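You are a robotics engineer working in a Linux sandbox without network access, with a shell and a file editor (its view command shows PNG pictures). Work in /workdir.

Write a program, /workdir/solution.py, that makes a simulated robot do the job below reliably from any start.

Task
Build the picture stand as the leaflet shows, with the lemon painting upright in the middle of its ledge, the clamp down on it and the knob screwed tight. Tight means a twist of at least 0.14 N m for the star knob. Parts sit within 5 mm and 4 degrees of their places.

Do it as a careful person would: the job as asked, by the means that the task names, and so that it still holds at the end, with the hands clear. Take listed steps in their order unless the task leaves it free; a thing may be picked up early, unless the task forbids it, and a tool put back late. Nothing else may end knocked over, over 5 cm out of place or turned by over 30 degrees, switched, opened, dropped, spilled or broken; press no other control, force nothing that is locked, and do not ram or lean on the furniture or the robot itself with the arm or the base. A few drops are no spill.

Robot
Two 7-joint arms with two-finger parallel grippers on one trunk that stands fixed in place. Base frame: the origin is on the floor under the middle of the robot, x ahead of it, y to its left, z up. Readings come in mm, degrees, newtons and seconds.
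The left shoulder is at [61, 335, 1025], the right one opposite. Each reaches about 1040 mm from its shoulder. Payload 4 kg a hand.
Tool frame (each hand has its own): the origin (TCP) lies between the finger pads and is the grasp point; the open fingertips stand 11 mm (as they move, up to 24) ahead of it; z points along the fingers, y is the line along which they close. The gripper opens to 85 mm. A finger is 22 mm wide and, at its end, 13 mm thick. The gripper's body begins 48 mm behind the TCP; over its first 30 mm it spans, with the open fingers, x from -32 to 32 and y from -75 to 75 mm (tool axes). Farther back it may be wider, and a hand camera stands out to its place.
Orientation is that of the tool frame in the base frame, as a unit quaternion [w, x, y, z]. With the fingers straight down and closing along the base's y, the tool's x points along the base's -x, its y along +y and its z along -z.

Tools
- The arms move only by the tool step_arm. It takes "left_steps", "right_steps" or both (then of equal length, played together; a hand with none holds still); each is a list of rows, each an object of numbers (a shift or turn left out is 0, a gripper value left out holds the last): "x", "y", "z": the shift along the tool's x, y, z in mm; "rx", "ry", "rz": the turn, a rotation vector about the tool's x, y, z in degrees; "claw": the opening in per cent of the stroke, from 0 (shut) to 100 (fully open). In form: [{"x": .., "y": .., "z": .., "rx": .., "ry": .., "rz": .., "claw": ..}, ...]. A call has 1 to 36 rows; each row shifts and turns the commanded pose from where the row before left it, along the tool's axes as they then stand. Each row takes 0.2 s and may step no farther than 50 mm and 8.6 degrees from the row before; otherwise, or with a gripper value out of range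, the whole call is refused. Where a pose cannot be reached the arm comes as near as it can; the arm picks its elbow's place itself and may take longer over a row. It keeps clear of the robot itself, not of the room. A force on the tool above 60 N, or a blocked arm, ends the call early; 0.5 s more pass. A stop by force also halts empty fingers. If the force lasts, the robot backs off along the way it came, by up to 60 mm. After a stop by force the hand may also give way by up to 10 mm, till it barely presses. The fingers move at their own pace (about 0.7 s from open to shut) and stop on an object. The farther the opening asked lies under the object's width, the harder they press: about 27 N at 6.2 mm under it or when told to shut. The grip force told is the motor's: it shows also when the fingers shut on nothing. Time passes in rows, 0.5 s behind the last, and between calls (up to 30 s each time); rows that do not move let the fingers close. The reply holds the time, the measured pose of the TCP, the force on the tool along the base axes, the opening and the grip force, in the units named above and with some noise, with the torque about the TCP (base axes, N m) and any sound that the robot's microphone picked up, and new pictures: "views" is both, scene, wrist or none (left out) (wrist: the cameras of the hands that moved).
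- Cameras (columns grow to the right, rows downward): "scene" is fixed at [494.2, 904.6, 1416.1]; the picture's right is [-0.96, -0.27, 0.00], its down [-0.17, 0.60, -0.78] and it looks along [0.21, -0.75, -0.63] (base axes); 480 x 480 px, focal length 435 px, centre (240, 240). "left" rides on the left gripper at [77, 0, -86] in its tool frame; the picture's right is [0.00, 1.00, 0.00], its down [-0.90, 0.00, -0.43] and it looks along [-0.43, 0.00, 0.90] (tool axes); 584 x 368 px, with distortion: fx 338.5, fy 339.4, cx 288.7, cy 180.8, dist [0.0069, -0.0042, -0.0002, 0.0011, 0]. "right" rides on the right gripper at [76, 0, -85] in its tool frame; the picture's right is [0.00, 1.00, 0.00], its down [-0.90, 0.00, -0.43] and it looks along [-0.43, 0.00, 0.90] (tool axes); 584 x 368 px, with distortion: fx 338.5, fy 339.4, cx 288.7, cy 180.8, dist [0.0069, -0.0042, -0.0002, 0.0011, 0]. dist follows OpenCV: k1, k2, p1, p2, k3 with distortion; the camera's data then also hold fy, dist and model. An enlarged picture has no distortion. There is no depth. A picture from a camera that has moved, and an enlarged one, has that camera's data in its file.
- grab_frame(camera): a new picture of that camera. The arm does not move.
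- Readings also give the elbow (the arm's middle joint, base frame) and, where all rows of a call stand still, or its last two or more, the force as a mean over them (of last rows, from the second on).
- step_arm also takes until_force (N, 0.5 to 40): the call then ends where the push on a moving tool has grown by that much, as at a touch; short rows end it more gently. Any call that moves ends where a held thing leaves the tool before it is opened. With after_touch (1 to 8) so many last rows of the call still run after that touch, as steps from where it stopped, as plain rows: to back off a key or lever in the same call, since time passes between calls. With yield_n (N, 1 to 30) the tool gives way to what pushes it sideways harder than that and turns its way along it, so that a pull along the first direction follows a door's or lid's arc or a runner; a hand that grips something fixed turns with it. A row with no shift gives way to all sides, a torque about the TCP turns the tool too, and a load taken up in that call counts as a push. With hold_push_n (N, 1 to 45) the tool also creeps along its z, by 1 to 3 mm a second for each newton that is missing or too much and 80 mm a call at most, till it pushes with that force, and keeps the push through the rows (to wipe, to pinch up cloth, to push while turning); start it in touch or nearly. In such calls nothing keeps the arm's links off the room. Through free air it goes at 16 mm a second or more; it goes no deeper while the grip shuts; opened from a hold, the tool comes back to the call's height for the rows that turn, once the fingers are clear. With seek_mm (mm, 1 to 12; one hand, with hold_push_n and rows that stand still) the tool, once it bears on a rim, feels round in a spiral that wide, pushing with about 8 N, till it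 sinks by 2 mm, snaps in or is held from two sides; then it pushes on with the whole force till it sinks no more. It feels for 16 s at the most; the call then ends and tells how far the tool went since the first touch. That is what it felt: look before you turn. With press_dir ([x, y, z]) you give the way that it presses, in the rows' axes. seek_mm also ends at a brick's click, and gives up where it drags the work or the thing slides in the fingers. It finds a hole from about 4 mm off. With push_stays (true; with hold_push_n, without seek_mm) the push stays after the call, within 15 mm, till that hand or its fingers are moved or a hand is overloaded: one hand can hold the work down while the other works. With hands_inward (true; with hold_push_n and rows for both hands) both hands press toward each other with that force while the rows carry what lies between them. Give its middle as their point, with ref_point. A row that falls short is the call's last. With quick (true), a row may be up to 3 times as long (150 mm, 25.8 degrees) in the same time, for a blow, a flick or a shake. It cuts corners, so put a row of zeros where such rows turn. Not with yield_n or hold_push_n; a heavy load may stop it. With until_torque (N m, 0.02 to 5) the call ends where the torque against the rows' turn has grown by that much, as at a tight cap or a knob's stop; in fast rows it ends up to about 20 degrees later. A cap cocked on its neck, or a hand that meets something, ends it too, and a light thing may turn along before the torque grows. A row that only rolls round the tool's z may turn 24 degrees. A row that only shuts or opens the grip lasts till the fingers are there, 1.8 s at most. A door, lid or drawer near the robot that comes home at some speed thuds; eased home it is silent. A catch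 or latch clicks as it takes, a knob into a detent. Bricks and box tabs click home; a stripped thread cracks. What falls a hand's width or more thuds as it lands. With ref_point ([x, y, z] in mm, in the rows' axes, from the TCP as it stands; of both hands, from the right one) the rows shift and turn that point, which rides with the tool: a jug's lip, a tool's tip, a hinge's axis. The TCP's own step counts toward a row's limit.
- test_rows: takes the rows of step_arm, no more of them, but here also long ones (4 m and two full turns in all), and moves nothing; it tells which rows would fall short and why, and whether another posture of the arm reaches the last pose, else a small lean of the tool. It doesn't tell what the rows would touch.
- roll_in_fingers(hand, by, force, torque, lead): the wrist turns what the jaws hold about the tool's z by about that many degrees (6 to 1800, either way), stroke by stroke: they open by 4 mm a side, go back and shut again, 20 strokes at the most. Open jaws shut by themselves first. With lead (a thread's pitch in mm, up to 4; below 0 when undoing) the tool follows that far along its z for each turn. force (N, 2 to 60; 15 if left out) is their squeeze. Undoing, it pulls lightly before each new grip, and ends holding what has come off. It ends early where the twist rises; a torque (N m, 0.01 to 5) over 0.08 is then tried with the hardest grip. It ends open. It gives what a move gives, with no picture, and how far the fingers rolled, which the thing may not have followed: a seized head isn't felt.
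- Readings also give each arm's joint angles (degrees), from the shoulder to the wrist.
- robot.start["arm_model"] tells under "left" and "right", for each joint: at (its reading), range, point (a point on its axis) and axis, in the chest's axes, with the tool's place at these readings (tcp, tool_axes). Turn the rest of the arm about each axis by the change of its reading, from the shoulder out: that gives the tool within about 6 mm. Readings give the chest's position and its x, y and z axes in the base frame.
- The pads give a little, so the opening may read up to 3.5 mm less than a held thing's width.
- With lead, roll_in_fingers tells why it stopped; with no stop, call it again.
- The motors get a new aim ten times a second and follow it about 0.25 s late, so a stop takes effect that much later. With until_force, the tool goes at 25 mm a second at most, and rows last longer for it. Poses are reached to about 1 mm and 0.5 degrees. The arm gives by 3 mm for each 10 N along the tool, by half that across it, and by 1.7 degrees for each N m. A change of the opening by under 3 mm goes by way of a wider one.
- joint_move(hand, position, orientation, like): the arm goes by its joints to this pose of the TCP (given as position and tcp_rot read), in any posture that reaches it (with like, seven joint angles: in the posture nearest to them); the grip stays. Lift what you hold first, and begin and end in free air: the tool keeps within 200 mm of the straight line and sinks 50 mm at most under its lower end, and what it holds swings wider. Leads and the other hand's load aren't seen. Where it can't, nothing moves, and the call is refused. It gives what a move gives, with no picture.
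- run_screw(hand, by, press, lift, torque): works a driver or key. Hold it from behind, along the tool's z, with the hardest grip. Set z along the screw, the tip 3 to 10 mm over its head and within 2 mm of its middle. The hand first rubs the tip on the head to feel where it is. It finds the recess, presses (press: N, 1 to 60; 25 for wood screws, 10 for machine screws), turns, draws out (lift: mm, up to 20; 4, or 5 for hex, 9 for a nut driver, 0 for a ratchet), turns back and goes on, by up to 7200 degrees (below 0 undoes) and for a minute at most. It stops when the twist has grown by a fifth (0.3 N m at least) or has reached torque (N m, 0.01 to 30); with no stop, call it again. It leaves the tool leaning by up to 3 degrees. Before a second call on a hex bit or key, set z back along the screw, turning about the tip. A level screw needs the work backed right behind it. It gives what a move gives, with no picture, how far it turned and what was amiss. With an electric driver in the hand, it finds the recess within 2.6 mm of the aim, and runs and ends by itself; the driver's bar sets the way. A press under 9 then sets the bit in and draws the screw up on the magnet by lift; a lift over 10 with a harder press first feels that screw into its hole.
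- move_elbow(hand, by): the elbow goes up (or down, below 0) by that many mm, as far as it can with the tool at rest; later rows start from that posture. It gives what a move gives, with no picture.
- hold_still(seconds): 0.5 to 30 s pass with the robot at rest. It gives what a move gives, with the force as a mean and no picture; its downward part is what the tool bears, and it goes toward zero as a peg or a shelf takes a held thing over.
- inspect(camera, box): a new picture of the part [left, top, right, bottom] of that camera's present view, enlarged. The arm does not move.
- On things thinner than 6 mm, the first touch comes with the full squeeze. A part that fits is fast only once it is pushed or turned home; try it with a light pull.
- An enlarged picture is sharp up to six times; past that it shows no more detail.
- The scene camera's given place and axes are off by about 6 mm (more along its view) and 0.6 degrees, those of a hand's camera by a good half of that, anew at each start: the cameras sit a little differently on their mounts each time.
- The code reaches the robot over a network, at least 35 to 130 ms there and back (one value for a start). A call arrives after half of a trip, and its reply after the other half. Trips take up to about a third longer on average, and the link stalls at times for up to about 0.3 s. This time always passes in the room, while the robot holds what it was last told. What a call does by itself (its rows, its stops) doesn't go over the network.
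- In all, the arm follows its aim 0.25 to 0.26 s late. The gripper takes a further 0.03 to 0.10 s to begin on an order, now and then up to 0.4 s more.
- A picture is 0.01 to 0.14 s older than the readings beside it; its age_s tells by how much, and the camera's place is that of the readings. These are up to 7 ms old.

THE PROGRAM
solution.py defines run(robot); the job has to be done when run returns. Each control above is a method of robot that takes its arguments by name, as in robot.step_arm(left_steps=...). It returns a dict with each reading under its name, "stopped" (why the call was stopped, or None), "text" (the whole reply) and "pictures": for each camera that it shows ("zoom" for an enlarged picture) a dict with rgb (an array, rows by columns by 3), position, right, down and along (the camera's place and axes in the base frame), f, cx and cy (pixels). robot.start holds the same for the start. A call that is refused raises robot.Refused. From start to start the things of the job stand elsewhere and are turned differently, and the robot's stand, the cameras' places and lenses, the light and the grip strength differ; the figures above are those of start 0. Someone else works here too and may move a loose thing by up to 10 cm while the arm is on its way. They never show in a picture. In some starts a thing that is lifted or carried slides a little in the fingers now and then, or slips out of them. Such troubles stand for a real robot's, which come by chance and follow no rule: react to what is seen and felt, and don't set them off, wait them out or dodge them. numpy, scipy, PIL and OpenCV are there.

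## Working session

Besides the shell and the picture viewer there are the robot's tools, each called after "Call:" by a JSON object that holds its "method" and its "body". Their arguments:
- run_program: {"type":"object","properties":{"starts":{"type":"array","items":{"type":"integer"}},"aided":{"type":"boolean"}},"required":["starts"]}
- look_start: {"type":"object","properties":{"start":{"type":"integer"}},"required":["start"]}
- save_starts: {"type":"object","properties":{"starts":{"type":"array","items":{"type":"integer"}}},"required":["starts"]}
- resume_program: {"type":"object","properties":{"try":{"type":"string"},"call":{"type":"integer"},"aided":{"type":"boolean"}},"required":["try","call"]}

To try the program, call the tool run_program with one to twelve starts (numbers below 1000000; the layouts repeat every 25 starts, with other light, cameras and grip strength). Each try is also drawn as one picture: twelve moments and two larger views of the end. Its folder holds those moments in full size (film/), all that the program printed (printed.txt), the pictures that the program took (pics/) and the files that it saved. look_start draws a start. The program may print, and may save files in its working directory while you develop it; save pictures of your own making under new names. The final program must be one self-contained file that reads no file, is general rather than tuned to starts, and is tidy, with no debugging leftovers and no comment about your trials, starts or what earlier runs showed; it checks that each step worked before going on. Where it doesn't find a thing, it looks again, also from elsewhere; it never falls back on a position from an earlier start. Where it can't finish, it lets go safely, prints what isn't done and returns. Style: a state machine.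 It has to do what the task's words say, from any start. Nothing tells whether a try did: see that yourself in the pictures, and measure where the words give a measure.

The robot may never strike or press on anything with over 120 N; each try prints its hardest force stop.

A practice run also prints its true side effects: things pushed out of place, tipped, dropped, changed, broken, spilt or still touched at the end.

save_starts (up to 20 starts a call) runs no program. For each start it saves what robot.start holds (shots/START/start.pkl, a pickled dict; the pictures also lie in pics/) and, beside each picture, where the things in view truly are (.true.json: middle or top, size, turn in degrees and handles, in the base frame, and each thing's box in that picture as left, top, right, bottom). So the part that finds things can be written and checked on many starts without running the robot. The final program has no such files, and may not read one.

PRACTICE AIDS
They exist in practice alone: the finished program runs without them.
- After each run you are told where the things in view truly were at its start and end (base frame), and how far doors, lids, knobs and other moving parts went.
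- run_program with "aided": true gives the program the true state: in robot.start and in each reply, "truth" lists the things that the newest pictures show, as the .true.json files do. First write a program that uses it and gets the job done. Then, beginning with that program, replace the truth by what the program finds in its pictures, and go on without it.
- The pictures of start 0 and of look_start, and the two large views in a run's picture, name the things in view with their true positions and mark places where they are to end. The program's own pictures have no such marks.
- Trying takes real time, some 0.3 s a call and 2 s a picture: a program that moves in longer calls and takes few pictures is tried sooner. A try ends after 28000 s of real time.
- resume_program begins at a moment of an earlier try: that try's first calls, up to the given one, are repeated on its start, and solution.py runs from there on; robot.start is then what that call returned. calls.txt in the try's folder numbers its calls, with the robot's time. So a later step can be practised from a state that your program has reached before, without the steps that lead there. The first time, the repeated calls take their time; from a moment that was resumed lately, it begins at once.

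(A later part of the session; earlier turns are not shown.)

```bash
cd /workdir; grep -n "painting" runs/030_start13/printed.txt | cut -c1-200 | head; cat dev/m_eyes.py; cat dev/k_cell.py
```

```text
5:    painting [0.81]
93:    [249] confirm painting 943 0.69 0.58 [-1.3 -9.5  0.9 -3.5  0.   0.1]
176:    [478] confirm painting 44 0.82 0.78 [ 0.  -1.3  0.  -3.6 -0.   0. ]
202:No way to go on with the painting
204:Not done: fitting the painting, fitting the clamp, fitting the knob, tightening the knob
# ------------------------------------------------------ watching the work

FOUND = 0.38
FINDING_ORDER = ("base", "painting", "ledge", "mast", "rail", "right post", "left post", "clamp", "knob", "block")
UNSURE = (3.0, 3.0, 5.0, 2.0, 2.0, 2.0)

# How a fitted part settles in its play: the pivot's height, the shift back, the lean and the spread of all that.
SETTLING = {"mast": (14.0, 0.0, -1.05, (0.2, 0.1, 0.4, 0.3, 0.3, 0.4)),
            "right post": (14.0, 0.0, -0.95, (0.2, 0.1, 0.4, 0.15, 0.2, 0.4)),
            "left post": (14.0, 0.0, -0.95, (0.2, 0.1, 0.4, 0.15, 0.2, 0.4)),
            "ledge": (0.0, 0.2, 0.0, (0.4, 0.3, 0.2, 0.3, 0.15, 0.6)),
            "rail": (0.0, 2.5, -0.4, (0.8, 0.5, 0.4, 0.4, 0.2, 0.3)),
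            "painting": (0.0, -0.5, -1.8, (1.5, 1.0, 0.3, 0.5, 0.15, 0.6)),
            "clamp": (0.0, 3.2, -1.2, (1.2, 0.8, 0.6, 0.3, 0.3, 0.4))}


def in_fingers(part, tool):
    """The freedom of a held part: it slides and turns between the pads, and hardly otherwise."""
    about_x, _, about_z = 0.3 * telling(part.shape, part.hold)
    return Freedom(tool, (4.0, 0.12, 4.0, about_x, 4.0, about_z))


def settled(part, base):
    """The likely pose of a part in the stand, and its freedom there."""
    height, back, lean, spread = SETTLING[part.name]
    pivot = base @ BEAM @ part.seat @ shift(0.0, back, height) @ turn(EX, lean)
    return pivot @ shift(z=-height), Freedom(pivot, spread)


def unsettled(part, pose):
    """The pose and the freedom of a part that is only thought to be at that pose."""
    return pose, Freedom(pose, np.r_[np.ones(3), telling(part.shape) ** 0.75] * UNSURE)


class Eyes:
    """Finds the parts and measures where they are."""

    def __init__(self, cell):
        self.cell, self.parts, self.room = cell, cell.parts, cell.room

    def free_arms(self):
        return [arm for arm in self.cell.arms if not arm.load]

    def survey(self, variety=0.0):
        pictures = []
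        for arm in self.free_arms()[::-1]:
            self.cell.park(self.cell.rig.other(arm))
            pictures += self.cell.survey(arm, variety)
        return pictures

    def learn_room(self, pictures):
        self.room.table = calibrate(self.cell.arms, pictures)
        for arm in self.cell.arms:
            arm.table_colour = table_colour([p for p in pictures if p.arm is arm], self.room.table)
        survey_room(self.room, pictures)

    def missing(self):
        return [self.parts[name] for name in FINDING_ORDER if self.parts[name].pose is None]

    def find(self, pictures, centre=None):
        """Looks in the pictures for the missing parts, on the whole table or round the centre."""
        low, high = np.array([self.room.front - 10.0, self.room.wall]), np.array([1100.0, self.room.wall + 1260.0])
        if centre is not None:
            centre = np.clip(centre[:2], low, high)
            low, high = np.maximum(low, centre - 260.0), np.minimum(high, centre + 260.0)
        grid, overheads = Grid(low[0], high[0], low[1], high[1], 2.5), {}
        adrift = self.stand() if self.parts["base"].pose is None else []
        hiders = self.cell.things(*adrift)
        for part in self.missing():
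            if part.material not in overheads:
                overheads[part.material] = Overhead(pictures, grid, part.material, hiders)
            quality, pose = locate(part, pictures, overheads[part.material], part.rests[:None if part.upset else 1],
                                   self.cell.things(*adrift), self.room.table)
            if part.upset and centre is not None and quality < 0.75:
                tumbled = locate_tumbled(part, pictures, centre, self.cell.known(*adrift), self.cell.rng)
                quality, pose = tumbled if tumbled[0] > quality + 0.04 else (quality, pose)
            if quality > FOUND:
                dev_found(self, part, pose, pictures)  # DEV
                self.place(part, pose)

    def place(self, part, pose):
        """Notes where a part was found, and so where the things that go with it are."""
        part.pose = pose
        if in_its_rest(part, pose) and self.parts["rest"].pose is None:
            self.cell.note_rest(rest_under(pose))
        knob, block = self.parts["knob"], self.parts["block"]
        if part in (knob, block) and knob.pose is not None and over_the_block(knob, knob.pose, block):
            knob.pose = block.pose @ IN_BLOCK @ turn(EZ, heading(inv(block.pose) @ knob.pose))
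        if part.name == "base":
            for member in self.stand()[1:]:
                member.pose = pose @ BEAM @ member.seat

    def find_on_stand(self, part, pictures):
        """Looks along the part's way to its seat for it; notes it as fitted or as stuck on the way."""
        self.measure(pictures)
        seat, things, bodies = settled(part, self.parts["base"].pose)[0], self.cell.things(part), []
        for height in np.arange(0.0, part.entry - 2.0, 9.0):
            body = Body(part.shape, *unsettled(part, seat @ shift(z=height)))
            fit_bodies([body], pictures, things, 6.0)
            bodies.append(body)
        body = max(bodies, key=lambda body: body.support + body.weakest)
        dev_confirm(self, part, body, pictures)  # DEV
        if borne_out(body) and body.support + body.weakest > 0.85:
            part.pose, part.fitted = body.pose, self.in_place(part, body.pose)
            part.stuck = not part.fitted

    def in_place(self, part, pose):
        """Whether a part at that pose sits where it belongs in the stand."""
        off = inv(self.parts["base"].pose @ BEAM @ part.seat) @ pose
        return off[2, 3] < 3.0 and close_to(off, np.eye(4), 6.5, 4.0)

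    def look_at_stand(self):
        """Pictures of the whole stand from two sides."""
        beam, pictures = self.parts["base"].pose @ BEAM, []
        points = apply(beam, list(itertools.product((-110.0, 110.0), (-45.0,), (10.0, 130.0, 250.0))))
        for arm in self.free_arms():
            side = rot(EZ, -35.0 if arm.name == "left" else 35.0) @ beam[:3, 1]
            if self.watch(arm, points, lambda direction: 1.0 - direction @ side):
                pictures.append(self.cell.picture(arm))
        return pictures

    def look_about(self, centre):
        """Pictures of a place on the table from above and from two sides."""
        arm = min(self.free_arms(), key=lambda arm: np.linalg.norm(arm.kin.shoulder - centre))
        self.cell.park(self.cell.rig.other(arm))
        target, pictures = np.r_[centre[:2], self.room.table], []
        for azimuth, elevation in ((0.0, 80.0), (50.0, 62.0), (-50.0, 62.0)):
            offsets = list(itertools.product((0.0, 70.0, 140.0), (0.0, -20.0, 20.0), (0.0, -10.0, -20.0, -30.0)))
            poses = [views(target, 400.0 + d, azimuth + a, elevation + e, np.arange(0.0, 360.0, 45.0))
                     for d, a, e in offsets]
            costs = np.repeat(np.abs(offsets) @ (0.3, 1.0, 2.0), 8)
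            if self.cell.go_to_any(arm, np.concatenate(poses), costs):
                pictures.append(self.cell.picture(arm))
        return pictures

    def confirm(self, part, pictures, enough=25.0):
        """Refits a part that lies on the table; false if enough of it should show but it isn't there."""
        body = refit(part, part.pose, pictures, self.cell.things(part))
        dev_confirm(self, part, body, pictures)  # DEV
        if borne_out(body):
            part.pose = body.pose
        return borne_out(body) or body.seen < enough

    def review(self, pictures):
        """Notes which of the loose parts in view are no longer at their places."""
        for part in self.parts.values():
            loose = part.pose is not None and part.hold is None and not (part.fitted or part.stuck)
            if loose and part.name in FINDING_ORDER and not self.confirm(part, pictures, 4.0 * part.shape.size):
                self.cell.lose(part)

    def stand(self):
        return [self.parts["base"]] + [self.parts[name] for name in ORDER if self.parts[name].fitted]

    def measure(self, pictures, arm=None, fresh=(), holder=None):
        """Refits the stand, or else a holder, and what the arm holds; fresh parts were just let go.

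        Returns each part's body.
        """
        base, *members = group = [holder] if holder else self.stand()
        slide = on_table(base.shape, base.pose)
        bodies = {base: Body(base.shape, base.pose, slide)}
        for part in members:
            known = part.name in SETTLING and part not in fresh
            pose, play = settled(part, base.pose) if known else unsettled(part, part.pose)
            bodies[part] = Body(part.shape, pose, slide, play)
        if arm:
            tool = next((p.tool for p in pictures if p.arm is arm), arm.pose)
            bodies[arm.load] = Body(arm.load.shape, tool @ self.rough_hold(arm, tool, pictures),
                                    in_fingers(arm.load, tool))
        fit_bodies(list(bodies.values()), pictures, self.cell.things(*bodies), 5.0)
        dev_measure(self, bodies, pictures, arm)  # DEV
        if sum(bodies[part].seen * (bodies[part].support - 0.35) for part in group) < 20.0:
            raise Moved(base)
        for part in group:
            part.pose = bodies[part].pose
        if arm:
            if not borne_out(bodies[arm.load]):
                raise BadHold(f"cannot make out how the {arm.load.name} sits in the fingers")
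            arm.load.hold = inv(tool) @ bodies[arm.load].pose
        return bodies

    def rough_hold(self, arm, tool, pictures):
        """How the held part sits in the fingers, even if it has slid far."""
        part, things, best = arm.load, self.cell.things(), None
        slides = sorted(itertools.product((0.0, -10.0, 10.0), (0.0, -10.0, 10.0), (0, -7, 7, -14, 14, -24, 24)),
                        key=np.linalg.norm)
        for x, z, angle in slides:
            body = Body(part.shape, tool @ shift(x, 0.0, z) @ turn(EY, angle) @ part.hold, in_fingers(part, tool))
            fit_bodies([body], pictures, things, 8.0)
            if best is None or body.support + body.weakest > best.support + best.weakest + 0.05:
                best = body
            if borne_out(best) and best.support + best.weakest > 1.1:
                break
        return inv(tool) @ best.pose

    def watch(self, arm, points, skew, keep_clear=None):
        """Takes the arm's camera to where it sees the points; skew tells from 0 to 1 how bad a line of sight is."""
        middle = (points.min(0) + points.max(0)) / 2
        size = np.linalg.norm(points - middle, axis=1).max()
        hiders = Boxes.join([self.cell.things()] + ([] if keep_clear is None else [keep_clear]))
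        up = (self.parts["base"].pose @ BEAM)[:3, 2]
        rolls, poses, costs = np.arange(0.0, 360.0, 45.0), [], []
        for azimuth, elevation in itertools.product(np.arange(-180.0, 180.0, 15.0), (10.0, 25.0, 40.0, 55.0, 70.0)):
            direction = rot(EZ, azimuth) @ rot(EY, elevation) @ EX
            covered = hidden(middle - 330.0 * direction, points - 4.0 * direction, hiders, 1.0).mean()
            cost = 200.0 * covered + 130.0 * skew(direction) + 120.0 * max(0.0, 0.45 + direction @ up)
            for distance in (260.0, 340.0, 430.0):
                poses.append(views(middle, distance, azimuth, elevation, rolls))
                costs.append(np.full(len(rolls), cost + 0.1 * distance + 300.0 * max(0.0, size / distance - 0.45)))
        return self.cell.go_to_any(arm, np.concatenate(poses), np.concatenate(costs), keep_clear)


# ---------------------------------------------------------- the work place

SURVEY = {"right": (((730, -110), 20, 76, 90), ((680, -400), -40, 66, 140), ((720, -310), -5, 72, 180),
                    ((730, -40), 30, 70, 200), ((730, -300), 0, 76, 270)),
          "left": (((700, 470), 5, 76, 90), ((690, 520), 15, 72, 165), ((720, 260), -10, 72, 180),
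                   ((720, 60), -35, 70, 210), ((730, 200), -10, 76, 270))}
RESTING_PLACES = ((400, 300, 1090), (340, 270, 1150), (420, 330, 1300), (380, 520, 1150))


def swept(arm, track, opening=85.0):
    """Boxes of the arm at the postures of a track."""
    tools, points = arm.kin.forward(track[np.unique(np.linspace(0, len(track) - 1, 4).astype(int))])
    limbs = limb_boxes(arm.kin, points)
    return Boxes.join([limbs.item(i) for i in range(len(tools))] + [hand_boxes(opening).at(T) for T in tools])


def views(target, distance, azimuth, elevation, rolls):
    """Tool poses whose camera looks at the target, a little above the fingers in its picture."""
    z, x = rot(EZ, azimuth) @ rot(EY, elevation) @ EX, rot(EZ, azimuth) @ EY
    camera = frame(np.asarray(target) - distance * z, np.stack([x, np.cross(z, x), z], 1))
    return np.array([camera @ turn(EZ, roll) @ turn(EX, -5.0) @ inv(CAMERA_MOUNT) for roll in rolls])


class Room:
    """The table and what bounds it; cautious until it has been seen."""

    def __init__(self):
        self.table, self.front, self.wall = TABLE_HEIGHT, 440.0, -450.0
        self.leaflet, self.leaflet_half = shift(900.0, 300.0), 400.0
        self.clutter = 200.0

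    def place_leaflet(self, foot):
        """From points on the near outline of its white sheet, most of which lie on its foot."""
        fits = []
        for angle in np.arange(-30.0, 30.5, 1.0):
            local = foot @ rot(EZ, angle)[:2, :2]
            near = np.percentile(local[:, 0], 8)
            fits.append(((np.abs(local[:, 0] - near) < 6.0).sum(), angle, near))
        count, angle, near = max(fits)
        if count > 50:
            local = foot @ rot(EZ, angle)[:2, :2]
            along = local[local[:, 0] < near + 15.0, 1]
            self.leaflet = turn(EZ, angle) @ shift(near - 5.0, (along.min() + along.max()) / 2)
            self.leaflet_half = max(np.ptp(along) / 2 + 15.0, 450.0 - np.ptp(along) / 2)

    def boxes(self):
        top, half = self.table, self.leaflet_half
        leaflet = Boxes.of([(x, 300, -half, half, top, top + z) for x, z in ((0, 70), (25, 150), (55, 285))])
        return Boxes.join([leaflet.at(self.leaflet),
                           Boxes.of([(self.front, 1400, -900, 1600, top - 60, top + self.clutter),
                                     (-600, 1400, self.wall - 200, self.wall, 0, 2600),
                                     (self.front, 1400, self.wall + 1260, 1600, top, top + 70)])])


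class Cell:
    """The robot among the things: free moves and pictures.

    Drawn is how far the robot has moved the painting's rest from its place, and touched is where the rest
    stood before a move that is not yet counted in that.
    """

    def __init__(self, robot):
        self.rig = Rig(robot)
        self.arms = list(self.rig.arms.values())
        self.room = Room()
        self.parts = make_parts()
        self.drawn, self.touched = np.eye(4), None
        self.rng = np.random.default_rng(0)

    def known(self, *without):
        """The parts that stand or lie at known places."""
        return [part for part in self.parts.values()
                if part.pose is not None and part.hold is None and part not in without]

    def things(self, *without):
        return Boxes.join(part.boxes() for part in self.known(*without))

    def lose(self, part, upset=False):
        """Notes that the part has to be looked for; upset, it may lie on any side."""
        if not upset and in_its_rest(part, part.pose):
            self.parts["rest"].pose = None
        part.last_seen, part.pose, part.hold = apply(part.pose, part.shape.middle), None, None
        part.fitted, part.stuck, part.upset = False, False, part.upset or upset

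    def note_rest(self, pose):
        if self.touched is not None:
            self.drawn, self.touched = self.drawn @ inv(self.touched) @ pose, None
        self.parts["rest"].pose = pose

    def obstacles(self, *without):
        return Boxes.join([self.room.boxes(), self.things(*without)])

    def space(self, arm):
        load = arm.load.shape.boxes.at(arm.load.hold) if arm.load else None
        return Space(arm.kin, self.obstacles(), Boxes.join([TRUNK, self.rig.other(arm).boxes()]), arm.opening, load)

    def risk(self, a, b):
        """How bad it would be for a part to fall between the places a and b; 1 at the least."""
        (x, y, z), room = np.moveaxis((a + b) / 2, -1, 0), self.room
        inside = np.minimum(np.minimum(x - room.front, 900.0 - x), np.minimum(y - room.wall, 720.0 - y))
        risk = 1.0 + (z - room.table) / 150.0 + np.maximum(110.0 - inside, 0.0) / 15.0
        for part in (self.parts["base"], self.parts["painting"]):
            if part.pose is not None and part.hold is None:
                risk += np.maximum(170.0 - np.hypot(x - part.pose[0, 3], y - part.pose[1, 3]), 0.0) / 40.0
        return risk

    def way_to(self, arm, q, straight=True):
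        """Joint waypoints to the posture q, or None; a load stays low and over the table if it can."""
        space, start, path = self.space(arm), arm.joints, None
        if arm.load and np.abs(q - start).max() > 15.0:
            path = space.carrying(start, q, apply(arm.load.hold, arm.load.shape.middle), self.risk, self.rng)
        for space.brink in ([self.room.front] if arm.load else []) + [-np.inf]:
            path = path or space.route(start, q, self.rng, straight)
        return path and [leg for a, b in zip([start] + path, path) for leg in space.legs(a, b)]

    def reach(self, arm, q):
        """Moves through free air to the posture q; tells whether there was a way."""
        for attempt in range(5):
            way = self.way_to(arm, q, attempt < 2)
            if way is None:
                return False
            if all(arm.swing(leg) for leg in way):
                return True
        return False

    def travel(self, arm, q):
        """Reaches the posture q, with the other arm parked first if need be."""
        if not self.reach(arm, q):
            self.park(self.rig.other(arm), swept(arm, np.linspace(arm.joints, q, 4)))
            if not self.reach(arm, q):
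                raise Trouble(f"no free way for the {arm.name} arm")

    def go_to_any(self, arm, poses, costs=0.0, keep_clear=None):
        """Travels to the best of the poses; tells whether one could be reached."""
        space, costs = self.space(arm), np.broadcast_to(costs, len(poses))
        if keep_clear is not None:
            space.robot = Boxes.join([space.robot, keep_clear])
        near = np.flatnonzero(space.within_reach(poses))
        near, failed = near[np.argsort(costs[near])], []
        for some in np.split(near, np.arange(150, len(near), 150)):
            index, q, swivel, _ = space.postures(poses[some], 8.0)
            cost = (costs[some][index] + 0.25 * np.abs(swivel)
                    + 0.4 * np.linalg.norm((q - arm.joints) * JOINT_COST, axis=1))
            for batch in np.split(q[np.argsort(cost)], np.arange(300, len(q), 300)):
                for goal in batch[space.clearance(batch) >= 25.0] if len(batch) else ():
                    if all(np.abs(goal - other).max() > 40.0 for other in failed):
                        if self.reach(arm, goal):
                            return True
                        failed.append(goal)
                    if len(failed) == 2:
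                        return False
        return False

    def picture(self, arm, points=None):
        """A picture of the arm's camera, enlarged about the points if some are given."""
        arm.steady()
        robot, box = self.rig.robot, None
        if points is not None:
            c = apply(inv(arm.pose @ arm.mount), points)
            pixels = LENS[1:] + LENS[0] * c[:, :2] / np.maximum(c[:, 2:], 20.0)
            low, high = np.maximum(pixels.min(0), 0), np.minimum(pixels.max(0), PICTURE_SIZE)
            share = max(((high - low) / PICTURE_SIZE).max(), 1 / 6)
            if share < 0.85:
                corner = np.clip((low + high - share * PICTURE_SIZE) / 2, 0, (1 - share) * PICTURE_SIZE)
                box = np.r_[corner, corner + share * PICTURE_SIZE].tolist()
        if box is None:
            data = robot.grab_frame(camera=arm.name)["pictures"][arm.name]
        else:
            data = robot.inspect(camera=arm.name, box=box)["pictures"]["zoom"]
        fingers = finger_boxes(arm.opening).at(arm.pose).grown(2.0)
        return Picture(data, arm, arm.pose[:3, 3], Boxes.join([fingers, self.rig.other(arm).boxes(False)]))

    def park(self, arm, keep_clear=None):
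        """Takes the arm back from the table's middle, unless it holds a part."""
        side = 1.0 if arm.name == "left" else -1.0
        poses = np.array([tool_frame((x, side * y, z), rot(EY, -lean) @ -EZ, rot(EZ, roll) @ EY)
                          for x, y, z in RESTING_PLACES for lean in (0, 25, 60) for roll in range(0, 360, 45)])
        costs = np.repeat(25.0 * np.arange(len(RESTING_PLACES)), 24)
        return not arm.load and (self.go_to_any(arm, poses, costs, keep_clear) or self.go_to_any(arm, poses, costs))

    def survey(self, arm, variety=0.0):
        """Pictures of the arm's side of the table from several places; variety scatters them."""
        pictures = []
        for (x, y), azimuth, elevation, roll in SURVEY[arm.name]:
            x, y, azimuth = (x, y, azimuth) + variety * self.rng.uniform(-1.0, 1.0, 3) * (80.0, 60.0, 30.0)
            turns = np.array([0, 20, -20, 40, -40])
            poses = np.concatenate([views((x, y, self.room.table), distance, azimuth, elevation, roll + turns)
                                    for distance in (460.0, 520.0)])
            if self.go_to_any(arm, poses, np.r_[np.abs(turns), np.abs(turns) + 15]):
                pictures.append(self.picture(arm))
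        return pictures
```

Call:
{"method": "save_starts", "body": {"starts": [13]}}

```text
shots/13: start.pkl, pics/000_scene.true.json, pics/000_right.true.json, pics/000_left.true.json
```

```bash
cd /workdir; python3 - <<'E'
import json
for c in ('scene','right'):
    d=json.load(open(f'shots/13/pics/000_{c}.true.json'))
    for t in (d if isinstance(d,list) else d.get('things',d)):
        s=json.dumps(t)
        if 'paint' in s or 'rest' in s: print(s[:400])
E
cat dev/i_fit.py; sed -n 1,140p dev/j_find.py
```

```text
{"name": "lemon painting", "centre": [922.0, -326.0, 826.0], "size": [200.0, 17.0, 160.0], "yaw": -81.0, "tilt": 0, "foot_top_z": [746.0, 906.0], "box": [207, 125, 243, 199]}
{"name": "lemon painting", "centre": [922.0, -326.0, 826.0], "size": [200.0, 17.0, 160.0], "yaw": -81.0, "tilt": 0, "foot_top_z": [746.0, 906.0], "box": [243, 348, 377, 370]}
# ----------------------------------------------------------- model fitting

def visible_edges(shape, T, picture, blockers, spacing=4.0):
    """Edge samples in view: model points, model tangents, whether outline, and length in mm."""
    camera = picture.pose
    eye = apply(inv(T), camera[:3, 3])
    pixel = np.linalg.norm(eye - shape.middle) / picture.f
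    stride = max(1, int(spacing * pixel / 1.5))
    rows = shape.rows[stride // 2::stride]
    core, tangent, n1, n2, radius = rows[:, :3], rows[:, 3:6], rows[:, 6:9], rows[:, 9:12], rows[:, 12:13]
    view = unit(eye - core)
    f1, f2 = (view * n1).sum(1), (view * n2).sum(1)
    crease = (f1 > 0.06) & (f2 > 0.06)
    side = unit(np.cross(tangent, view))
    side *= np.sign((side * (n1 + n2)).sum(1, keepdims=True))
    normal = np.where(crease[:, None], unit(n1 + n2), side)
    points = core + radius * normal
    keep = np.maximum(f1, f2) > 0.0
    keep &= ~(crease & ((radius[:, 0] > 2.5) | ((n1 * n2).sum(1) > 0.5)))
    keep &= np.abs((tangent * view).sum(1)) < 0.95
    placed = apply(T, points)
    keep &= picture.inside(picture.project(placed, camera)[0], 5.0) & (placed[:, 2] > TABLE_HEIGHT + 3.5)
    index = np.flatnonzero(keep)
    index = index[~hidden(eye, points[index] + 1.2 * view[index], shape.boxes, 1.0)]
    index = index[~hidden(camera[:3, 3], apply(T, points[index] + 1.2 * view[index]), blockers, 0.3)]
    return points[index], tangent[index], ~crease[index], rows[index, 13] * stride


def edge_candidates(picture, pixels, along, normals, reach):
    """Offsets in pixels and strengths of the three best edges across each sample."""
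    offsets = np.arange(-reach - 3, reach + 4, dtype=float)
    spots = (pixels[:, None, None] + normals[:, None, None] * offsets[:, None]
             + along[:, None, None] * np.array([-3.0, -1.0, 1.0, 3.0])[:, None, None]).astype(np.float32)
    spots = spots.reshape(len(pixels), -1, 2)
    profile = cv2.remap(picture.tone, spots, None, cv2.INTER_LINEAR, borderMode=cv2.BORDER_REPLICATE)
    profile = profile.reshape(len(pixels), 4, -1, 3).mean(1)
    slope = (profile[:, 3:-1] - profile[:, 1:-3]) * 0.75 + (profile[:, 4:] - profile[:, :-4]) * 0.125
    chroma = slope - slope.mean(2, keepdims=True)
    g = np.sqrt((slope ** 2).mean(2) + 6.0 * (chroma ** 2).mean(2))
    left, middle, right = g[:, :-2], g[:, 1:-1], g[:, 2:]
    strength = np.where((middle >= left) & (middle > right), middle, 0.0)
    fine = offsets[3:-3] + 0.5 * (left - right) / np.minimum(left - 2 * middle + right, -1e-6)
    best = np.argsort(-strength, 1)[:, :3]
    return np.take_along_axis(fine, best, 1), np.take_along_axis(strength, best, 1)


class Freedom:
    """A small unknown motion about a pivot frame; spread holds its six deviations (mm, degrees)."""

    def __init__(self, pivot, spread):
        self.pivot, self.spread = pivot, np.maximum(np.asarray(spread, float), 1e-3)
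        self.back, self.x = np.linalg.inv(pivot), np.zeros(6)

    def change(self):
        return self.pivot @ frame(self.x[:3], rot(self.x[3:])) @ self.back

    def slopes(self, points, normals):
        lever = np.cross(points - self.pivot[:3, 3], normals)
        return np.c_[normals @ self.pivot[:3, :3], np.radians(lever) @ self.pivot[:3, :3]]


class Body:
    """A shape whose pose is fitted.

    Seen is the length of its edges in view and support the share that the pictures bear out;
    weakest is that share for the edges that fix it along its worst axis.
    """

    def __init__(self, shape, start, *freedoms):
        self.shape, self.start, self.freedoms = shape, start, freedoms
        self.support = self.weakest = self.seen = 0.0

    @property
    def pose(self):
        T = self.start
        for freedom in self.freedoms[::-1]:
            T = freedom.change() @ T
        return T


def borne_out(body):
    return body.seen > 25.0 and body.support > 0.42 and body.weakest > 0.2


class Evidence:
    """The edges found in one picture near where a body's pose predicts them."""

    def __init__(self, body, picture, wobble, blockers, reach):
        self.body, self.picture, self.wobble = body, picture, wobble
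        T = wobble.change() @ body.pose
        self.points, tangents, outline, self.length = visible_edges(body.shape, T, picture, blockers)
        if len(self.points) < 4:
            return
        placed = apply(T, self.points)
        pixels, depth = picture.project(placed)
        along = unit(picture.project(apply(T, self.points + 0.5 * tangents))[0] - pixels)
        self.normals, self.scale = along[:, ::-1] * (1, -1), depth / picture.f
        span = int(np.clip(reach / np.median(self.scale), 3, 45))
        offsets, strength = edge_candidates(picture, pixels, along, self.normals, span)
        self.found = (pixels * self.normals).sum(1)[:, None] + offsets
        self.quality = strength ** 2 / (strength ** 2 + 0.025 ** 2) * (strength > 0.008)
        self.quality *= 0.5 + 0.5 * strength / (strength.max(1, keepdims=True) + 1e-6)
        self.sigma = np.hypot(np.where(outline, 0.2, 0.4), 0.35 * self.scale)
        across = np.c_[self.normals, -(self.normals * (pixels - picture.centre)).sum(1) / picture.f]
        across = across @ picture.pose[:3, :3].T
        self.slopes = {f: f.slopes(placed, across) for f in (wobble, *body.freedoms)}
        self.counts = (self.length * np.where(outline, 1.0, 0.5))[:, None] * (across @ T[:3, :3]) ** 2

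    def pull(self, slack):
        """Miss in mm, likeness and weight of each sample, with the candidates judged at the given slack."""
        pixels = self.picture.project(apply(self.wobble.change() @ self.body.pose, self.points))[0]
        miss = (self.found - (pixels * self.normals).sum(1)[:, None]) * self.scale[:, None]
        like = self.quality / (1.0 + (miss / np.hypot(slack, 1.5 * self.sigma)[:, None]) ** 2 / 2) ** 2
        best = like.argmax(1)[:, None]
        miss, like = (np.take_along_axis(v, best, 1)[:, 0] for v in (miss, like))
        return miss, like, like * self.length / 15.0 / (self.sigma ** 2 + 0.25 * slack ** 2)


def fit_bodies(bodies, pictures, hiders, reach=6.0):
    """Fits the bodies' freedoms to the pictures' edges; each viewpoint may be a little off."""
    wobbles = {}
    for picture in pictures:
        place = picture.pose[:3, 3]
        same = [w for w in wobbles.values() if np.linalg.norm(w.pivot[:3, 3] - place) < 1.0]
        wobbles[picture] = same[0] if same else Freedom(picture.pose, (0.4, 0.4, 0.4, 0.07, 0.07, 0.07))
    freedoms = list(dict.fromkeys([f for body in bodies for f in body.freedoms] + list(wobbles.values())))
    slots = {f: np.arange(6 * k, 6 * k + 6) for k, f in enumerate(freedoms)}
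    prior = np.concatenate([f.spread for f in freedoms]) ** -2.0
    for window in reach / 2.0 ** np.arange(np.ceil(np.log2(reach)) + 1):
        solids = {body: body.shape.boxes.at(body.pose) for body in bodies}
        evidence = [Evidence(body, picture, wobbles[picture], Boxes.join(
                        [picture.blockers, hiders] + [solids[b] for b in bodies if b is not body]), window + 0.5)
                    for body in bodies for picture in pictures]
        for slack in window * np.array([0.5, 0.35, 0.25, 0.2] if window > 1.0 else [0.4, 0.2, 0.0, 0.0]):
            H, g = np.diag(prior), -prior * np.concatenate([f.x for f in freedoms])
            tally = {body: np.zeros((2, 3)) for body in bodies}
            for item in (item for item in evidence if len(item.points) >= 4):
                miss, like, w = item.pull(slack)
                J, where = np.hstack(list(item.slopes.values())), np.concatenate([slots[f] for f in item.slopes])
                H[np.ix_(where, where)] += (J.T * w) @ J
                g[where] += (J.T * w) @ miss
                tally[item.body] += like @ item.counts, item.counts.sum(0)
            step = np.linalg.solve(H, g)
            for f in freedoms:
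                f.x = f.x + step[slots[f]]
    for body, (support, seen) in tally.items():
        body.support, body.seen = support.sum() / max(seen.sum(), 1.0), seen.sum()
        body.weakest = ((support + 3.0 * body.support) / (seen + 3.0)).min()


# ------------------------------------------------------------ finding things

DIRECTIONS = 16
LEMON_SPOTS = {"lemon": ((-35, 48), (35, 48), (0, 72)), "teal": ((-70, 130), (70, 130), (40, 145), (-40, 145)),
               "cloth": ((-85, 12), (85, 12))}


def table_colour(pictures, table):
    grid = Grid(560.0, 900.0, -420.0, 600.0, 8.0)
    return np.median(np.concatenate([
        p.from_above(p.tone, grid, table)[p.from_above(p.unblocked(), grid, table, cv2.INTER_NEAREST) > 0]
        for p in pictures]), 0)


def colour_of(picture, material, blur=1.0):
    """An image in which the material stands out from the table, and a mask of where it may be."""
    ratio = cv2.GaussianBlur(picture.tone, (0, 0), blur) / picture.arm.table_colour + 0.02
    light, blue = ratio.mean(2), ratio[..., 2] / ratio[..., 0]
    if material == "beech":
        return np.log(light), (light > 1.06) & (blue < 1.13)
    if material == "walnut":
        purple = np.log(ratio[..., 0] * ratio[..., 2] / ratio[..., 1] ** 2)
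        return 6.0 * np.clip(purple, 0.0, 0.06), (purple > 0.025) & (blue < 1.11)
    if material == "plastic":
        return np.log(blue), (light < 1.15) & (blue > 1.17) & (blue < 1.42)
    if material == "canvas":
        return np.clip((blue - 1.3) / 0.2, 0.0, 1.0) * light ** 2 * 0.5, blue > 1.35
    masks = {"teal": blue > 1.4, "lemon": blue < 0.75, "cloth": (blue > 1.07) & (blue < 1.35),
             "paper": (light > 1.15) & (blue > 1.13), "off table": blue > 1.09}
    return light, masks[material]


class Overhead:
    """Where a material and its edges lie on level planes, by the vote of several pictures."""

    def __init__(self, pictures, grid, material, hiders=None):
        self.grid, self.layers, self.sources = grid, {}, []
        for picture in pictures:
            scale = (picture.pose[2, 3] - TABLE_HEIGHT + 40.0) / picture.f
            contrast, mask = colour_of(picture, material, float(np.clip(0.6 * grid.step / scale, 0.8, 6.0)))
            seen = picture.unblocked(hiders) > 0
            self.sources.append((picture, np.dstack([contrast, mask, seen]).astype(np.float32)))

    def layer(self, z):
        """Edge strength by outward direction, the material's share, and the number of views."""
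        z = 4.0 * round(z / 4.0)
        if z not in self.layers:
            total = np.zeros((4,) + self.grid.shape, np.float32)
            for picture, image in self.sources:
                contrast, mask, seen = cv2.split(picture.from_above(image, self.grid, z))
                seen = cv2.erode((seen > 0.99).astype(np.float32), np.ones((3, 3)))
                gx, gy = (-cv2.Sobel(contrast, cv2.CV_32F, *order, scale=0.125) for order in ((0, 1), (1, 0)))
                norm = np.sqrt(gx ** 2 + gy ** 2 + 0.03 ** 2)
                total += seen * np.stack([gx / norm, gy / norm, mask, seen])
            gx, gy, share = total[:3] / np.maximum(total[3], 1.0)
            size = np.hypot(gx, gy) + 1e-6
            angles = np.arange(DIRECTIONS) * 2 * np.pi / DIRECTIONS
            edges = [np.maximum(gx * float(np.cos(a)) + gy * float(np.sin(a)), 0) ** 3 / size ** 2 for a in angles]
            self.layers[z] = [cv2.dilate(e, np.ones((2, 2))) for e in edges], share, total[3]
        return self.layers[z]


def top_outline(shape, rest):
    """Points of a resting shape's outline from above, with outward angles and weights."""
    rows = shape.rows
    n1, n2, tangent = (rows[:, k:k + 3] @ rest[:3, :3].T for k in (6, 9, 3))
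    outward = unit(np.cross(tangent, EZ))
    outward *= np.sign((outward * (n1 + n2)).sum(1, keepdims=True))
    points = apply(rest, rows[:, :3]) + rows[:, 12:13] * (outward + 0.5 * EZ)
    keep = (np.maximum(n1[:, 2], n2[:, 2]) > 0.3) & (np.minimum(n1[:, 2], n2[:, 2]) < 0.1)
    keep &= (np.abs(tangent[:, 2]) < 0.7) & (np.abs((outward * (n1 + n2)).sum(1)) > 0.3)
    beside = points + 2.5 * outward
    beside[:, 2] = -5.0
    keep &= ~hidden(1e5 * EZ, beside, shape.boxes.at(rest))
    points, angle = points[keep], np.arctan2(outward[keep, 1], outward[keep, 0])
    side = np.round(angle / (np.pi / 2) + 0.01).astype(int) % 4
    chosen = [np.flatnonzero(side == k) for k in range(4)]
    chosen = [c[np.linspace(0, len(c) - 1, min(len(c) // 2 + 1, 12)).astype(int)] for c in chosen if len(c)]
    return [(points[c], angle[c]) for c in chosen]


def likely_poses(part, rest, overhead, table, count=8):
    """The best matches of a resting part's outline, as (score, pose)."""
    grid, sides = overhead.grid, top_outline(part.shape, rest)
    period = 360.0
    for twin in part.lookalikes:
        R = (rest @ twin @ inv(rest))[:3, :3]
        if R[2, 2] > 0.99 and abs(heading(R)) > 1.0:
            period = min(period, abs(heading(R)))
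    reach = max(np.linalg.norm(points[:, :2], axis=1).max() for points, _ in sides)
    yaws = np.linspace(0.0, period, int(np.radians(period) * max(reach, 35.0) / (2.2 * grid.step)) + 1)[:-1]
    pad, (h, w) = int(reach / grid.step) + 4, grid.shape
    padded = {}

    def shifted(z, index, xy):
        key = round(z / 4.0), index
        if key not in padded:
            edges, share, _ = overhead.layer(z)
            padded[key] = np.pad(share if index is None else edges[index], pad)
        r, c = np.round(xy / grid.step).astype(int) + pad
        return padded[key][r:r + h, c:c + w]

    peaks = []
    for yaw in yaws:
        R = rot(EZ, yaw)[:2, :2]
        edge, inside = np.ones((h, w), np.float32), np.zeros((h, w), np.float32)
        for points, angles in sides:
            angles = angles + np.radians(yaw)
            bins = np.round(angles * DIRECTIONS / (2 * np.pi)).astype(int) % DIRECTIONS
            spots, heights = points[:, :2] @ R.T, table + points[:, 2]
            inner = spots - 4.5 * np.c_[np.cos(angles), np.sin(angles)]
            edge *= 0.15 + sum(shifted(*v) for v in zip(heights, bins, spots)) / len(spots)
            inside += sum(shifted(z, None, xy) for z, xy in zip(heights[::3], inner[::3])) / len(inner[::3])
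        score = (edge ** (1.0 / len(sides)) - 0.15) * (0.3 + 0.7 * inside / len(sides))
        for _ in range(3):
            _, best, _, (c, r) = cv2.minMaxLoc(score)
            peaks.append((best, *grid.place(r - 0.5, c - 0.5), yaw))
            cv2.circle(score, (c, r), int(15.0 / grid.step), 0.0, -1)
    kept = []
    for peak in sorted(peaks, reverse=True):
        if len(kept) < count and all(np.hypot(peak[1] - k[1], peak[2] - k[2]) > 14.0
                                     or abs(wrap((peak[3] - k[3]) * 360.0 / period)) * period / 360.0 > 20.0
                                     for k in kept):
            kept.append(peak)
    return [(score, frame((x, y, table), rot(EZ, yaw)) @ rest) for score, x, y, yaw in kept]


def lemons_seen(T, pictures, blockers):
    """From -1 to 1: how well the colours on the painting's face agree with the pose T."""
    votes = []
    for picture, solids in zip(pictures, blockers):
        eye = picture.pose[:3, 3]
        if unit(apply(inv(T), eye) - 80.0 * EZ)[1] > -0.2:
            continue
        for material, spots in LEMON_SPOTS.items():
            points = apply(T, [(x, -9.0, z) for x, z in spots])
            pixels = picture.project(points)[0]
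            pixels = pixels[picture.inside(pixels, 3.0) & ~hidden(eye, points, solids)].round().astype(int)
            if len(pixels):
                votes += list(2.0 * colour_of(picture, material)[1][pixels[:, 1], pixels[:, 0]] - 1.0)
```

```bash
cd /workdir; sed -n 140,347p dev/j_find.py; cat dev/SCENE_drop.txt
```

```text
                votes += list(2.0 * colour_of(picture, material)[1][pixels[:, 1], pixels[:, 0]] - 1.0)
    return sum(votes) / (len(votes) + 2.0)


def right_way_round(part, pose, pictures, things):
    """The pose that agrees best with the colours on a painting's face, and a factor near 1 for how well."""
    if part.material != "canvas":
        return pose, 1.0
    blockers = [Boxes.join([p.blockers, things]) for p in pictures]
    agreement, k = max((lemons_seen(pose @ twin, pictures, blockers), -k) for k, twin in enumerate(part.lookalikes))
    return pose @ part.lookalikes[-k], 0.8 + 0.3 * agreement


def on_table(shape, T, shift_spread=4.0):
    """The freedom of a shape that lies on the table."""
    return Freedom(frame(apply(T, shape.middle)),
                   (shift_spread, shift_spread, 0, 0, 0, 1.5 + 50.0 * shift_spread / shape.size))


def telling(shape, T=np.eye(4)):
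    """From 0 to 1 for each axis: how well a turn about it shows in the shape at the pose T."""
    extent = np.ptp(apply(T, shape.boxes.corners()), axis=0)
    return np.minimum((extent @ extent - extent ** 2) / 170.0 ** 2, 1.0)


def refit(part, T, pictures, things, reach=6.0):
    """The body of a part that lies as in the pose T, and near it."""
    starts, bodies = [T], []
    if in_its_rest(part, T):
        starts += [stood_up(T) @ shift(z=z) @ turn(EX, lean) @ shift(z=-z) for z in (8, 160) for lean in (3.5, -3.5)]
    for start in starts:
        lean = [Freedom(start, (0, 0, 0, 1.0, 0, 0))] if len(starts) > 1 else []
        bodies.append(Body(part.shape, start, on_table(part.shape, start), *lean))
        fit_bodies(bodies[-1:], pictures, things, reach)
        if bodies[-1].support > 0.7:
            break
    return max(bodies, key=lambda body: body.support)


def refit_propped(part, T, pictures, things):
    """The body of a part that is near the pose T and may be tilted any way."""
    spread = np.r_[np.full(3, 6.0), 2.0 + 6.0 * telling(part.shape) ** 0.25]
    body = Body(part.shape, T, Freedom(T @ frame(part.shape.middle), spread))
    fit_bodies([body], pictures, things, 9.0)
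    return body


def locate(part, pictures, overhead, rests, things, table):
    """The best reading of where a part lies on the table, clear of the known things, as (quality, pose)."""
    candidates = sorted((c for rest in rests for c in likely_poses(part, rest, overhead, table)), key=lambda c: -c[0])
    candidates = [(score, T) for score, T in candidates if gap(part.shape.boxes.at(T[None]), things)[0] > -8.0]
    results = [(0.0, None)]
    for score, T in candidates[:4 + len(rests)]:
        if score < max(0.2, 0.6 * candidates[0][0]):
            break
        body = refit(part, T, pictures, things)
        pose, agreement = right_way_round(part, body.pose, pictures, things)
        if gap(part.shape.boxes.at(pose[None]), things)[0] > -5.0:
            results.append((np.sqrt(score * body.support) * min(1.0, body.seen / 60.0) * agreement, pose))
    print("   ", part.name, [round(float(r[0]), 2) for r in results[1:]])  # DEV
    return max(results, key=lambda r: r[0])


class Clues:
    """What a picture shows of a material's patches and of edges that the known parts don't account for."""

    def __init__(self, picture, material, known):
        self.picture, things = picture, Boxes.join(part.boxes() for part in known)
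        rows, columns = np.mgrid[:picture.height:3, :picture.width:3]
        rays = picture.rays(np.c_[columns.ravel(), rows.ravel()] + 1.0) @ picture.pose[:3, :3].T
        depth = np.concatenate([first_hit(picture.pose[:3, 3], some, things) for some in np.array_split(rays, 10)])
        self.depth = np.kron(depth.reshape(rows.shape), np.ones((3, 3)))[:picture.height, :picture.width]
        self.depth[picture.unblocked() == 0] = 0.0
        bare, (contrast, mask) = ndimage.minimum_filter(self.depth, 7) == np.inf, colour_of(picture, material)
        self.patch = np.where(mask, bare * np.clip(ndimage.white_tophat(contrast, 65) / 0.08 - 1.0, -0.3, 1.0), -0.6)
        gx, gy = (cv2.Sobel(picture.tone, cv2.CV_32F, *order, scale=250.0).mean(2) for order in ((1, 0), (0, 1)))
        edges = cv2.Canny(gx.astype(np.int16), gy.astype(np.int16), 25, 60, L2gradient=True) > 0
        edges = edges & (self.octant(np.dstack([-gy, gx])) == np.arange(8)[:, None, None])
        explained = np.zeros_like(edges)
        for part in known:
            points, tangents = visible_edges(part.shape, part.pose, picture, things.grown(-1.0), 2.0)[:2]
            a, b = (picture.project(apply(part.pose, p))[0] for p in (points, points + tangents))
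            explained[self.octant(b - a), a[:, 1].astype(int), a[:, 0].astype(int)] = True
        edges &= ~ndimage.maximum_filter(explained, (3, 7, 7), mode="wrap")
        self.distance = np.array([ndimage.distance_transform_edt(~e) for e in edges | np.roll(edges, 1, 0)])

    @staticmethod
    def octant(along, offset=0.0):
        return np.floor(np.arctan2(along[..., 1], along[..., 0]) * 8.0 / np.pi + offset).astype(int) % 8

    def look_up(self, points):
        """Row, column and visibility of points given in the camera's frame."""
        picture, depth = self.picture, np.maximum(points[..., 2], 1.0)
        column, row = (np.clip(picture.centre[k] + 0.5 + picture.f * points[..., k] / depth, 0, size - 1).astype(int)
                       for k, size in enumerate((picture.width, picture.height)))
        return row, column, depth < self.depth[row, column] + 5.0

    def patches(self, points):
        """From -1 to 1: how much each point, given in the camera's frame, looks like the material."""
        row, column, seen = self.look_up(points)
        return seen * self.patch[row, column]

    def scores(self, samples, poses, slack):
        """How well a shape's edge samples at each pose meet the clues, give or take the slack in pixels."""
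        T = (inv(self.picture.pose) @ poses).astype(np.float32)
        core, along, n1, n2 = (samples[:, k:k + 3] @ T[:, :3, :3].transpose(0, 2, 1) for k in (0, 3, 6, 9))
        core += T[:, None, :3, 3]
        f1, f2 = (core * n1).sum(2) < 0.0, (core * n2).sum(2) < 0.0
        row, column, seen = self.look_up(core)
        along = along[..., :2] - core[..., :2] * along[..., 2:] / core[..., 2:]
        match = 1.0 / (1.0 + (self.distance[self.octant(along, 0.5), row, column] / slack) ** 2)
        edges = seen * ((f1 ^ f2) + 0.3 * (f1 & f2)) * np.linalg.norm(along, axis=2) * (match - 0.3)
        return 2.0 * edges.mean(1) + 0.4 * self.patches(core - 3.5 * (n1 + n2)).mean(1)


def pivoted(turns, points, places):
    """Transforms that make the turns and take the points to the places."""
    T = np.tile(np.eye(4), (len(turns), 1, 1))
    T[:, :3, :3], T[:, :3, 3] = turns, places - (turns @ points[..., None])[..., 0]
    return T


def tumbled_poses(part, clues, centre, things, rng, count=16000):
    """The poses near the centre, tilted any way, that best account for the clues; found by annealing."""
    shape, corners, near_turns = part.shape, part.shape.boxes.corners(), part.shape.near_turns()
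    samples = shape.rows[np.linspace(0, len(shape.rows) - 1, 64).astype(int)].astype(np.float32)
    points = np.r_[centre[:2], TABLE_HEIGHT] + rng.uniform((-260, -260, 3), (260, 260, 130), (300000, 3))
    votes = sum(clue.patches(apply(inv(clue.picture.pose), points)) for clue in clues)
    tilts = Rotation.from_rotvec(rng.normal(size=(count, 3)) * rng.choice((0.15, 0.4, 1.0), (count, 1)))
    turns = (Rotation.from_rotvec(rng.uniform(-np.pi, np.pi, (count, 1)) * EZ) * tilts).as_matrix()
    poses = pivoted(turns @ rng.choice(part.rests, count)[:, :3, :3], rng.choice(samples[:, :3], count),
                    rng.choice(points[np.argsort(-votes)[:1500]], count))

    def judged(poses, slack):
        poses[:, 2, 3] = np.maximum(poses[:, 2, 3], TABLE_HEIGHT - (poses[:, 2, :3] @ corners.T).min(1))
        overlap = np.clip(gap(shape.boxes.at(poses), things, 0.0) + 2.0, -20.0, 0.0) if len(poses) < 1000 else 0.0
        return sum(clue.scores(samples, poses, slack) for clue in clues) / len(clues) + 0.01 * overlap

    scores = judged(poses, 8.0)
    for count, rounds, slack in ((3000, 15, 8.0), (1000, 30, 6.0), (250, 50, 4.0), (60, 80, 2.5)):
        poses = poses[np.argsort(-scores)[:count]]
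        scores = judged(poses, slack)
        for _ in range(rounds):
            size = slack * rng.choice((0.3, 0.8, 2.0), (count, 1)) * (rng.random((count, 6)) < 0.4)
            step, pivots = size * rng.normal(size=(count, 6)), rng.choice(samples[:, :3], count)
            turns = Rotation.from_rotvec(step[:, 3:] / (15.0 + 110.0 * telling(shape) ** 0.5)).as_matrix()
            trial = poses @ np.where(rng.random((count, 1, 1)) < 0.1, rng.choice(near_turns, count),
                                     pivoted(turns, pivots, pivots + 1.5 * step[:, :3]))
            new = judged(trial, slack)
            poses[new > scores], scores = trial[new > scores], np.maximum(new, scores)
    kept = []
    for T in poses[np.argsort(-scores)]:
        if not any(close_to(T @ twin, other, 6.0, 10.0) for other in kept for twin in part.twins):
            kept.append(T)
    longest, middle = np.eye(3)[np.ptp(corners, axis=0).argmax()], frame(shape.middle)
    return kept[:8] + [kept[0] @ T @ middle @ turn(longest, roll) @ inv(middle)
                       for T in near_turns for roll in (0.0, 30.0, -30.0)]


def locate_tumbled(part, pictures, centre, known, rng):
    """As locate, for a part that has fallen and may have come to lie on or against the known parts."""
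    clues, things = [Clues(p, part.material, known) for p in pictures], Boxes.join(other.boxes() for other in known)
    results, uppers = [(0.0, None)], np.array(part.rests)[:, 2, :3]
    for T in tumbled_poses(part, clues, centre, things, rng):
        body = refit_propped(part, T, pictures, things)
        pose = max((body.pose @ twin for twin in part.twins), key=lambda T: (uppers @ T[2, :3]).max())
        pose, agreement = right_way_round(part, pose, pictures, things)
        score = np.mean([clue.scores(part.shape.rows, pose[None], 2.5)[0] for clue in clues])
        if -4.0 < gap(part.shape.boxes.at(pose[None]), things)[0] < 5.0 and borne_out(body):
            results.append((np.clip(score / 0.25, 0.0, 1.0) * body.support * agreement, pose))
        print("      ", np.round([score, body.support, body.weakest, gap(part.shape.boxes.at(pose[None]), things)[0]], 2), apply(pose, part.shape.middle).round()) if os.environ.get("V") else 0  # DEV
    print("    tumbled", part.name, sorted(round(float(r[0]), 2) for r in results[1:])[::-1])  # DEV
    return max(results, key=lambda r: r[0])


def survey_room(room, pictures):
    """Finds the table's front edge, the wall at its right end and the leaflet's foot."""
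    grid = Grid(380.0, 1200.0, -800.0, 800.0, 4.0)
    xs = grid.place(np.arange(grid.shape[0]), np.zeros(grid.shape[0]))[:, 0]
    ys = grid.y0 + 4.0 * np.arange(grid.shape[1])
    _, off, views_seen = Overhead(pictures, grid, "off table").layer(room.table)

    def border(places, share, seen):
        """Where, along the places, what isn't the table gives way to the table."""
        vote = np.cumsum((2.0 * share - 1.0) * np.minimum(seen, 20.0))
        return places[np.argmax(vote)] + grid.step / 2 if vote.max() > 40.0 else None

    seen = views_seen > 0
    middle = seen & (np.abs(ys - 50.0) < 450.0)
    room.front = border(xs[xs < 700], *(v[xs < 700] for v in share_of(off, middle, 1))) or room.front
    band = seen & ((xs > room.front + 30.0) & (xs < 900.0))[:, None]
    wall = border(ys[ys < -400], *(v[ys < -400] for v in share_of(off, band, 0)))
    room.wall = room.wall if wall is None else wall + 5.0
    paper = Overhead(pictures, grid, "paper").layer(room.table)[1] > 0.7
    paper &= (xs > 760.0)[:, None] & (ys > room.wall + 200.0)
    paper = ndimage.binary_opening(ndimage.binary_closing(paper, iterations=2), iterations=2)
    labels, n = ndimage.label(paper)
    if n:
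        sheet = labels == 1 + np.argmax(np.bincount(labels.ravel())[1:])
        foot = np.c_[xs[sheet.argmax(0)], ys][sheet.any(0)]
        room.place_leaflet(foot)


def share_of(values, where, axis):
    count = where.sum(axis)
    return (values * where).sum(axis) / np.maximum(count, 1), count


rng=np.random.default_rng(int(abs(b.cell.rig.robot.start['left_position'][0])*10+abs(b.cell.rig.robot.start['right_position'][1])*10)); H=b.hands; todo={n for n in ('right post','left post','ledge','rail','clamp') if rng.random()<0.55}|({'mast'} if rng.random()<0.25 else set())
print('WILL DROP',todo)
bring=H.bring
def bring_and_drop(plan):
    arm,p=plan.arm,plan.part
    if not (plan.fits and p.name in todo): return bring(plan)
    todo.remove(p.name); H.make_way(arm,plan.put_track); way=b.cell.way_to(arm,plan.put_track[0])
    if not way: return bring(plan)
    qs=np.concatenate([np.linspace(a,c,12)[1:] for a,c in zip([arm.joints]+way,way)]); mids=apply(arm.kin.forward(qs)[0]@p.hold,p.shape.middle) if False else (arm.kin.forward(qs)[0]@p.hold@np.r_[p.shape.middle,1])[:,:3]
    d=np.linalg.norm((mids-b.parts['base'].pose[:3,3])[:,:2],axis=1); k=int(np.argmin(np.abs(d-rng.uniform(60,170))))
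    for leg in way[:k//11]+[qs[k]]: arm.swing(leg)
    print('DROP',p.name,mids[k].round()); arm.grip(plan.width+8); arm.wait(1.0); arm.grip(0.0); raise Trouble('test drop')
Hands.bring=staticmethod(bring_and_drop)
b.work(getattr(b,name))
```

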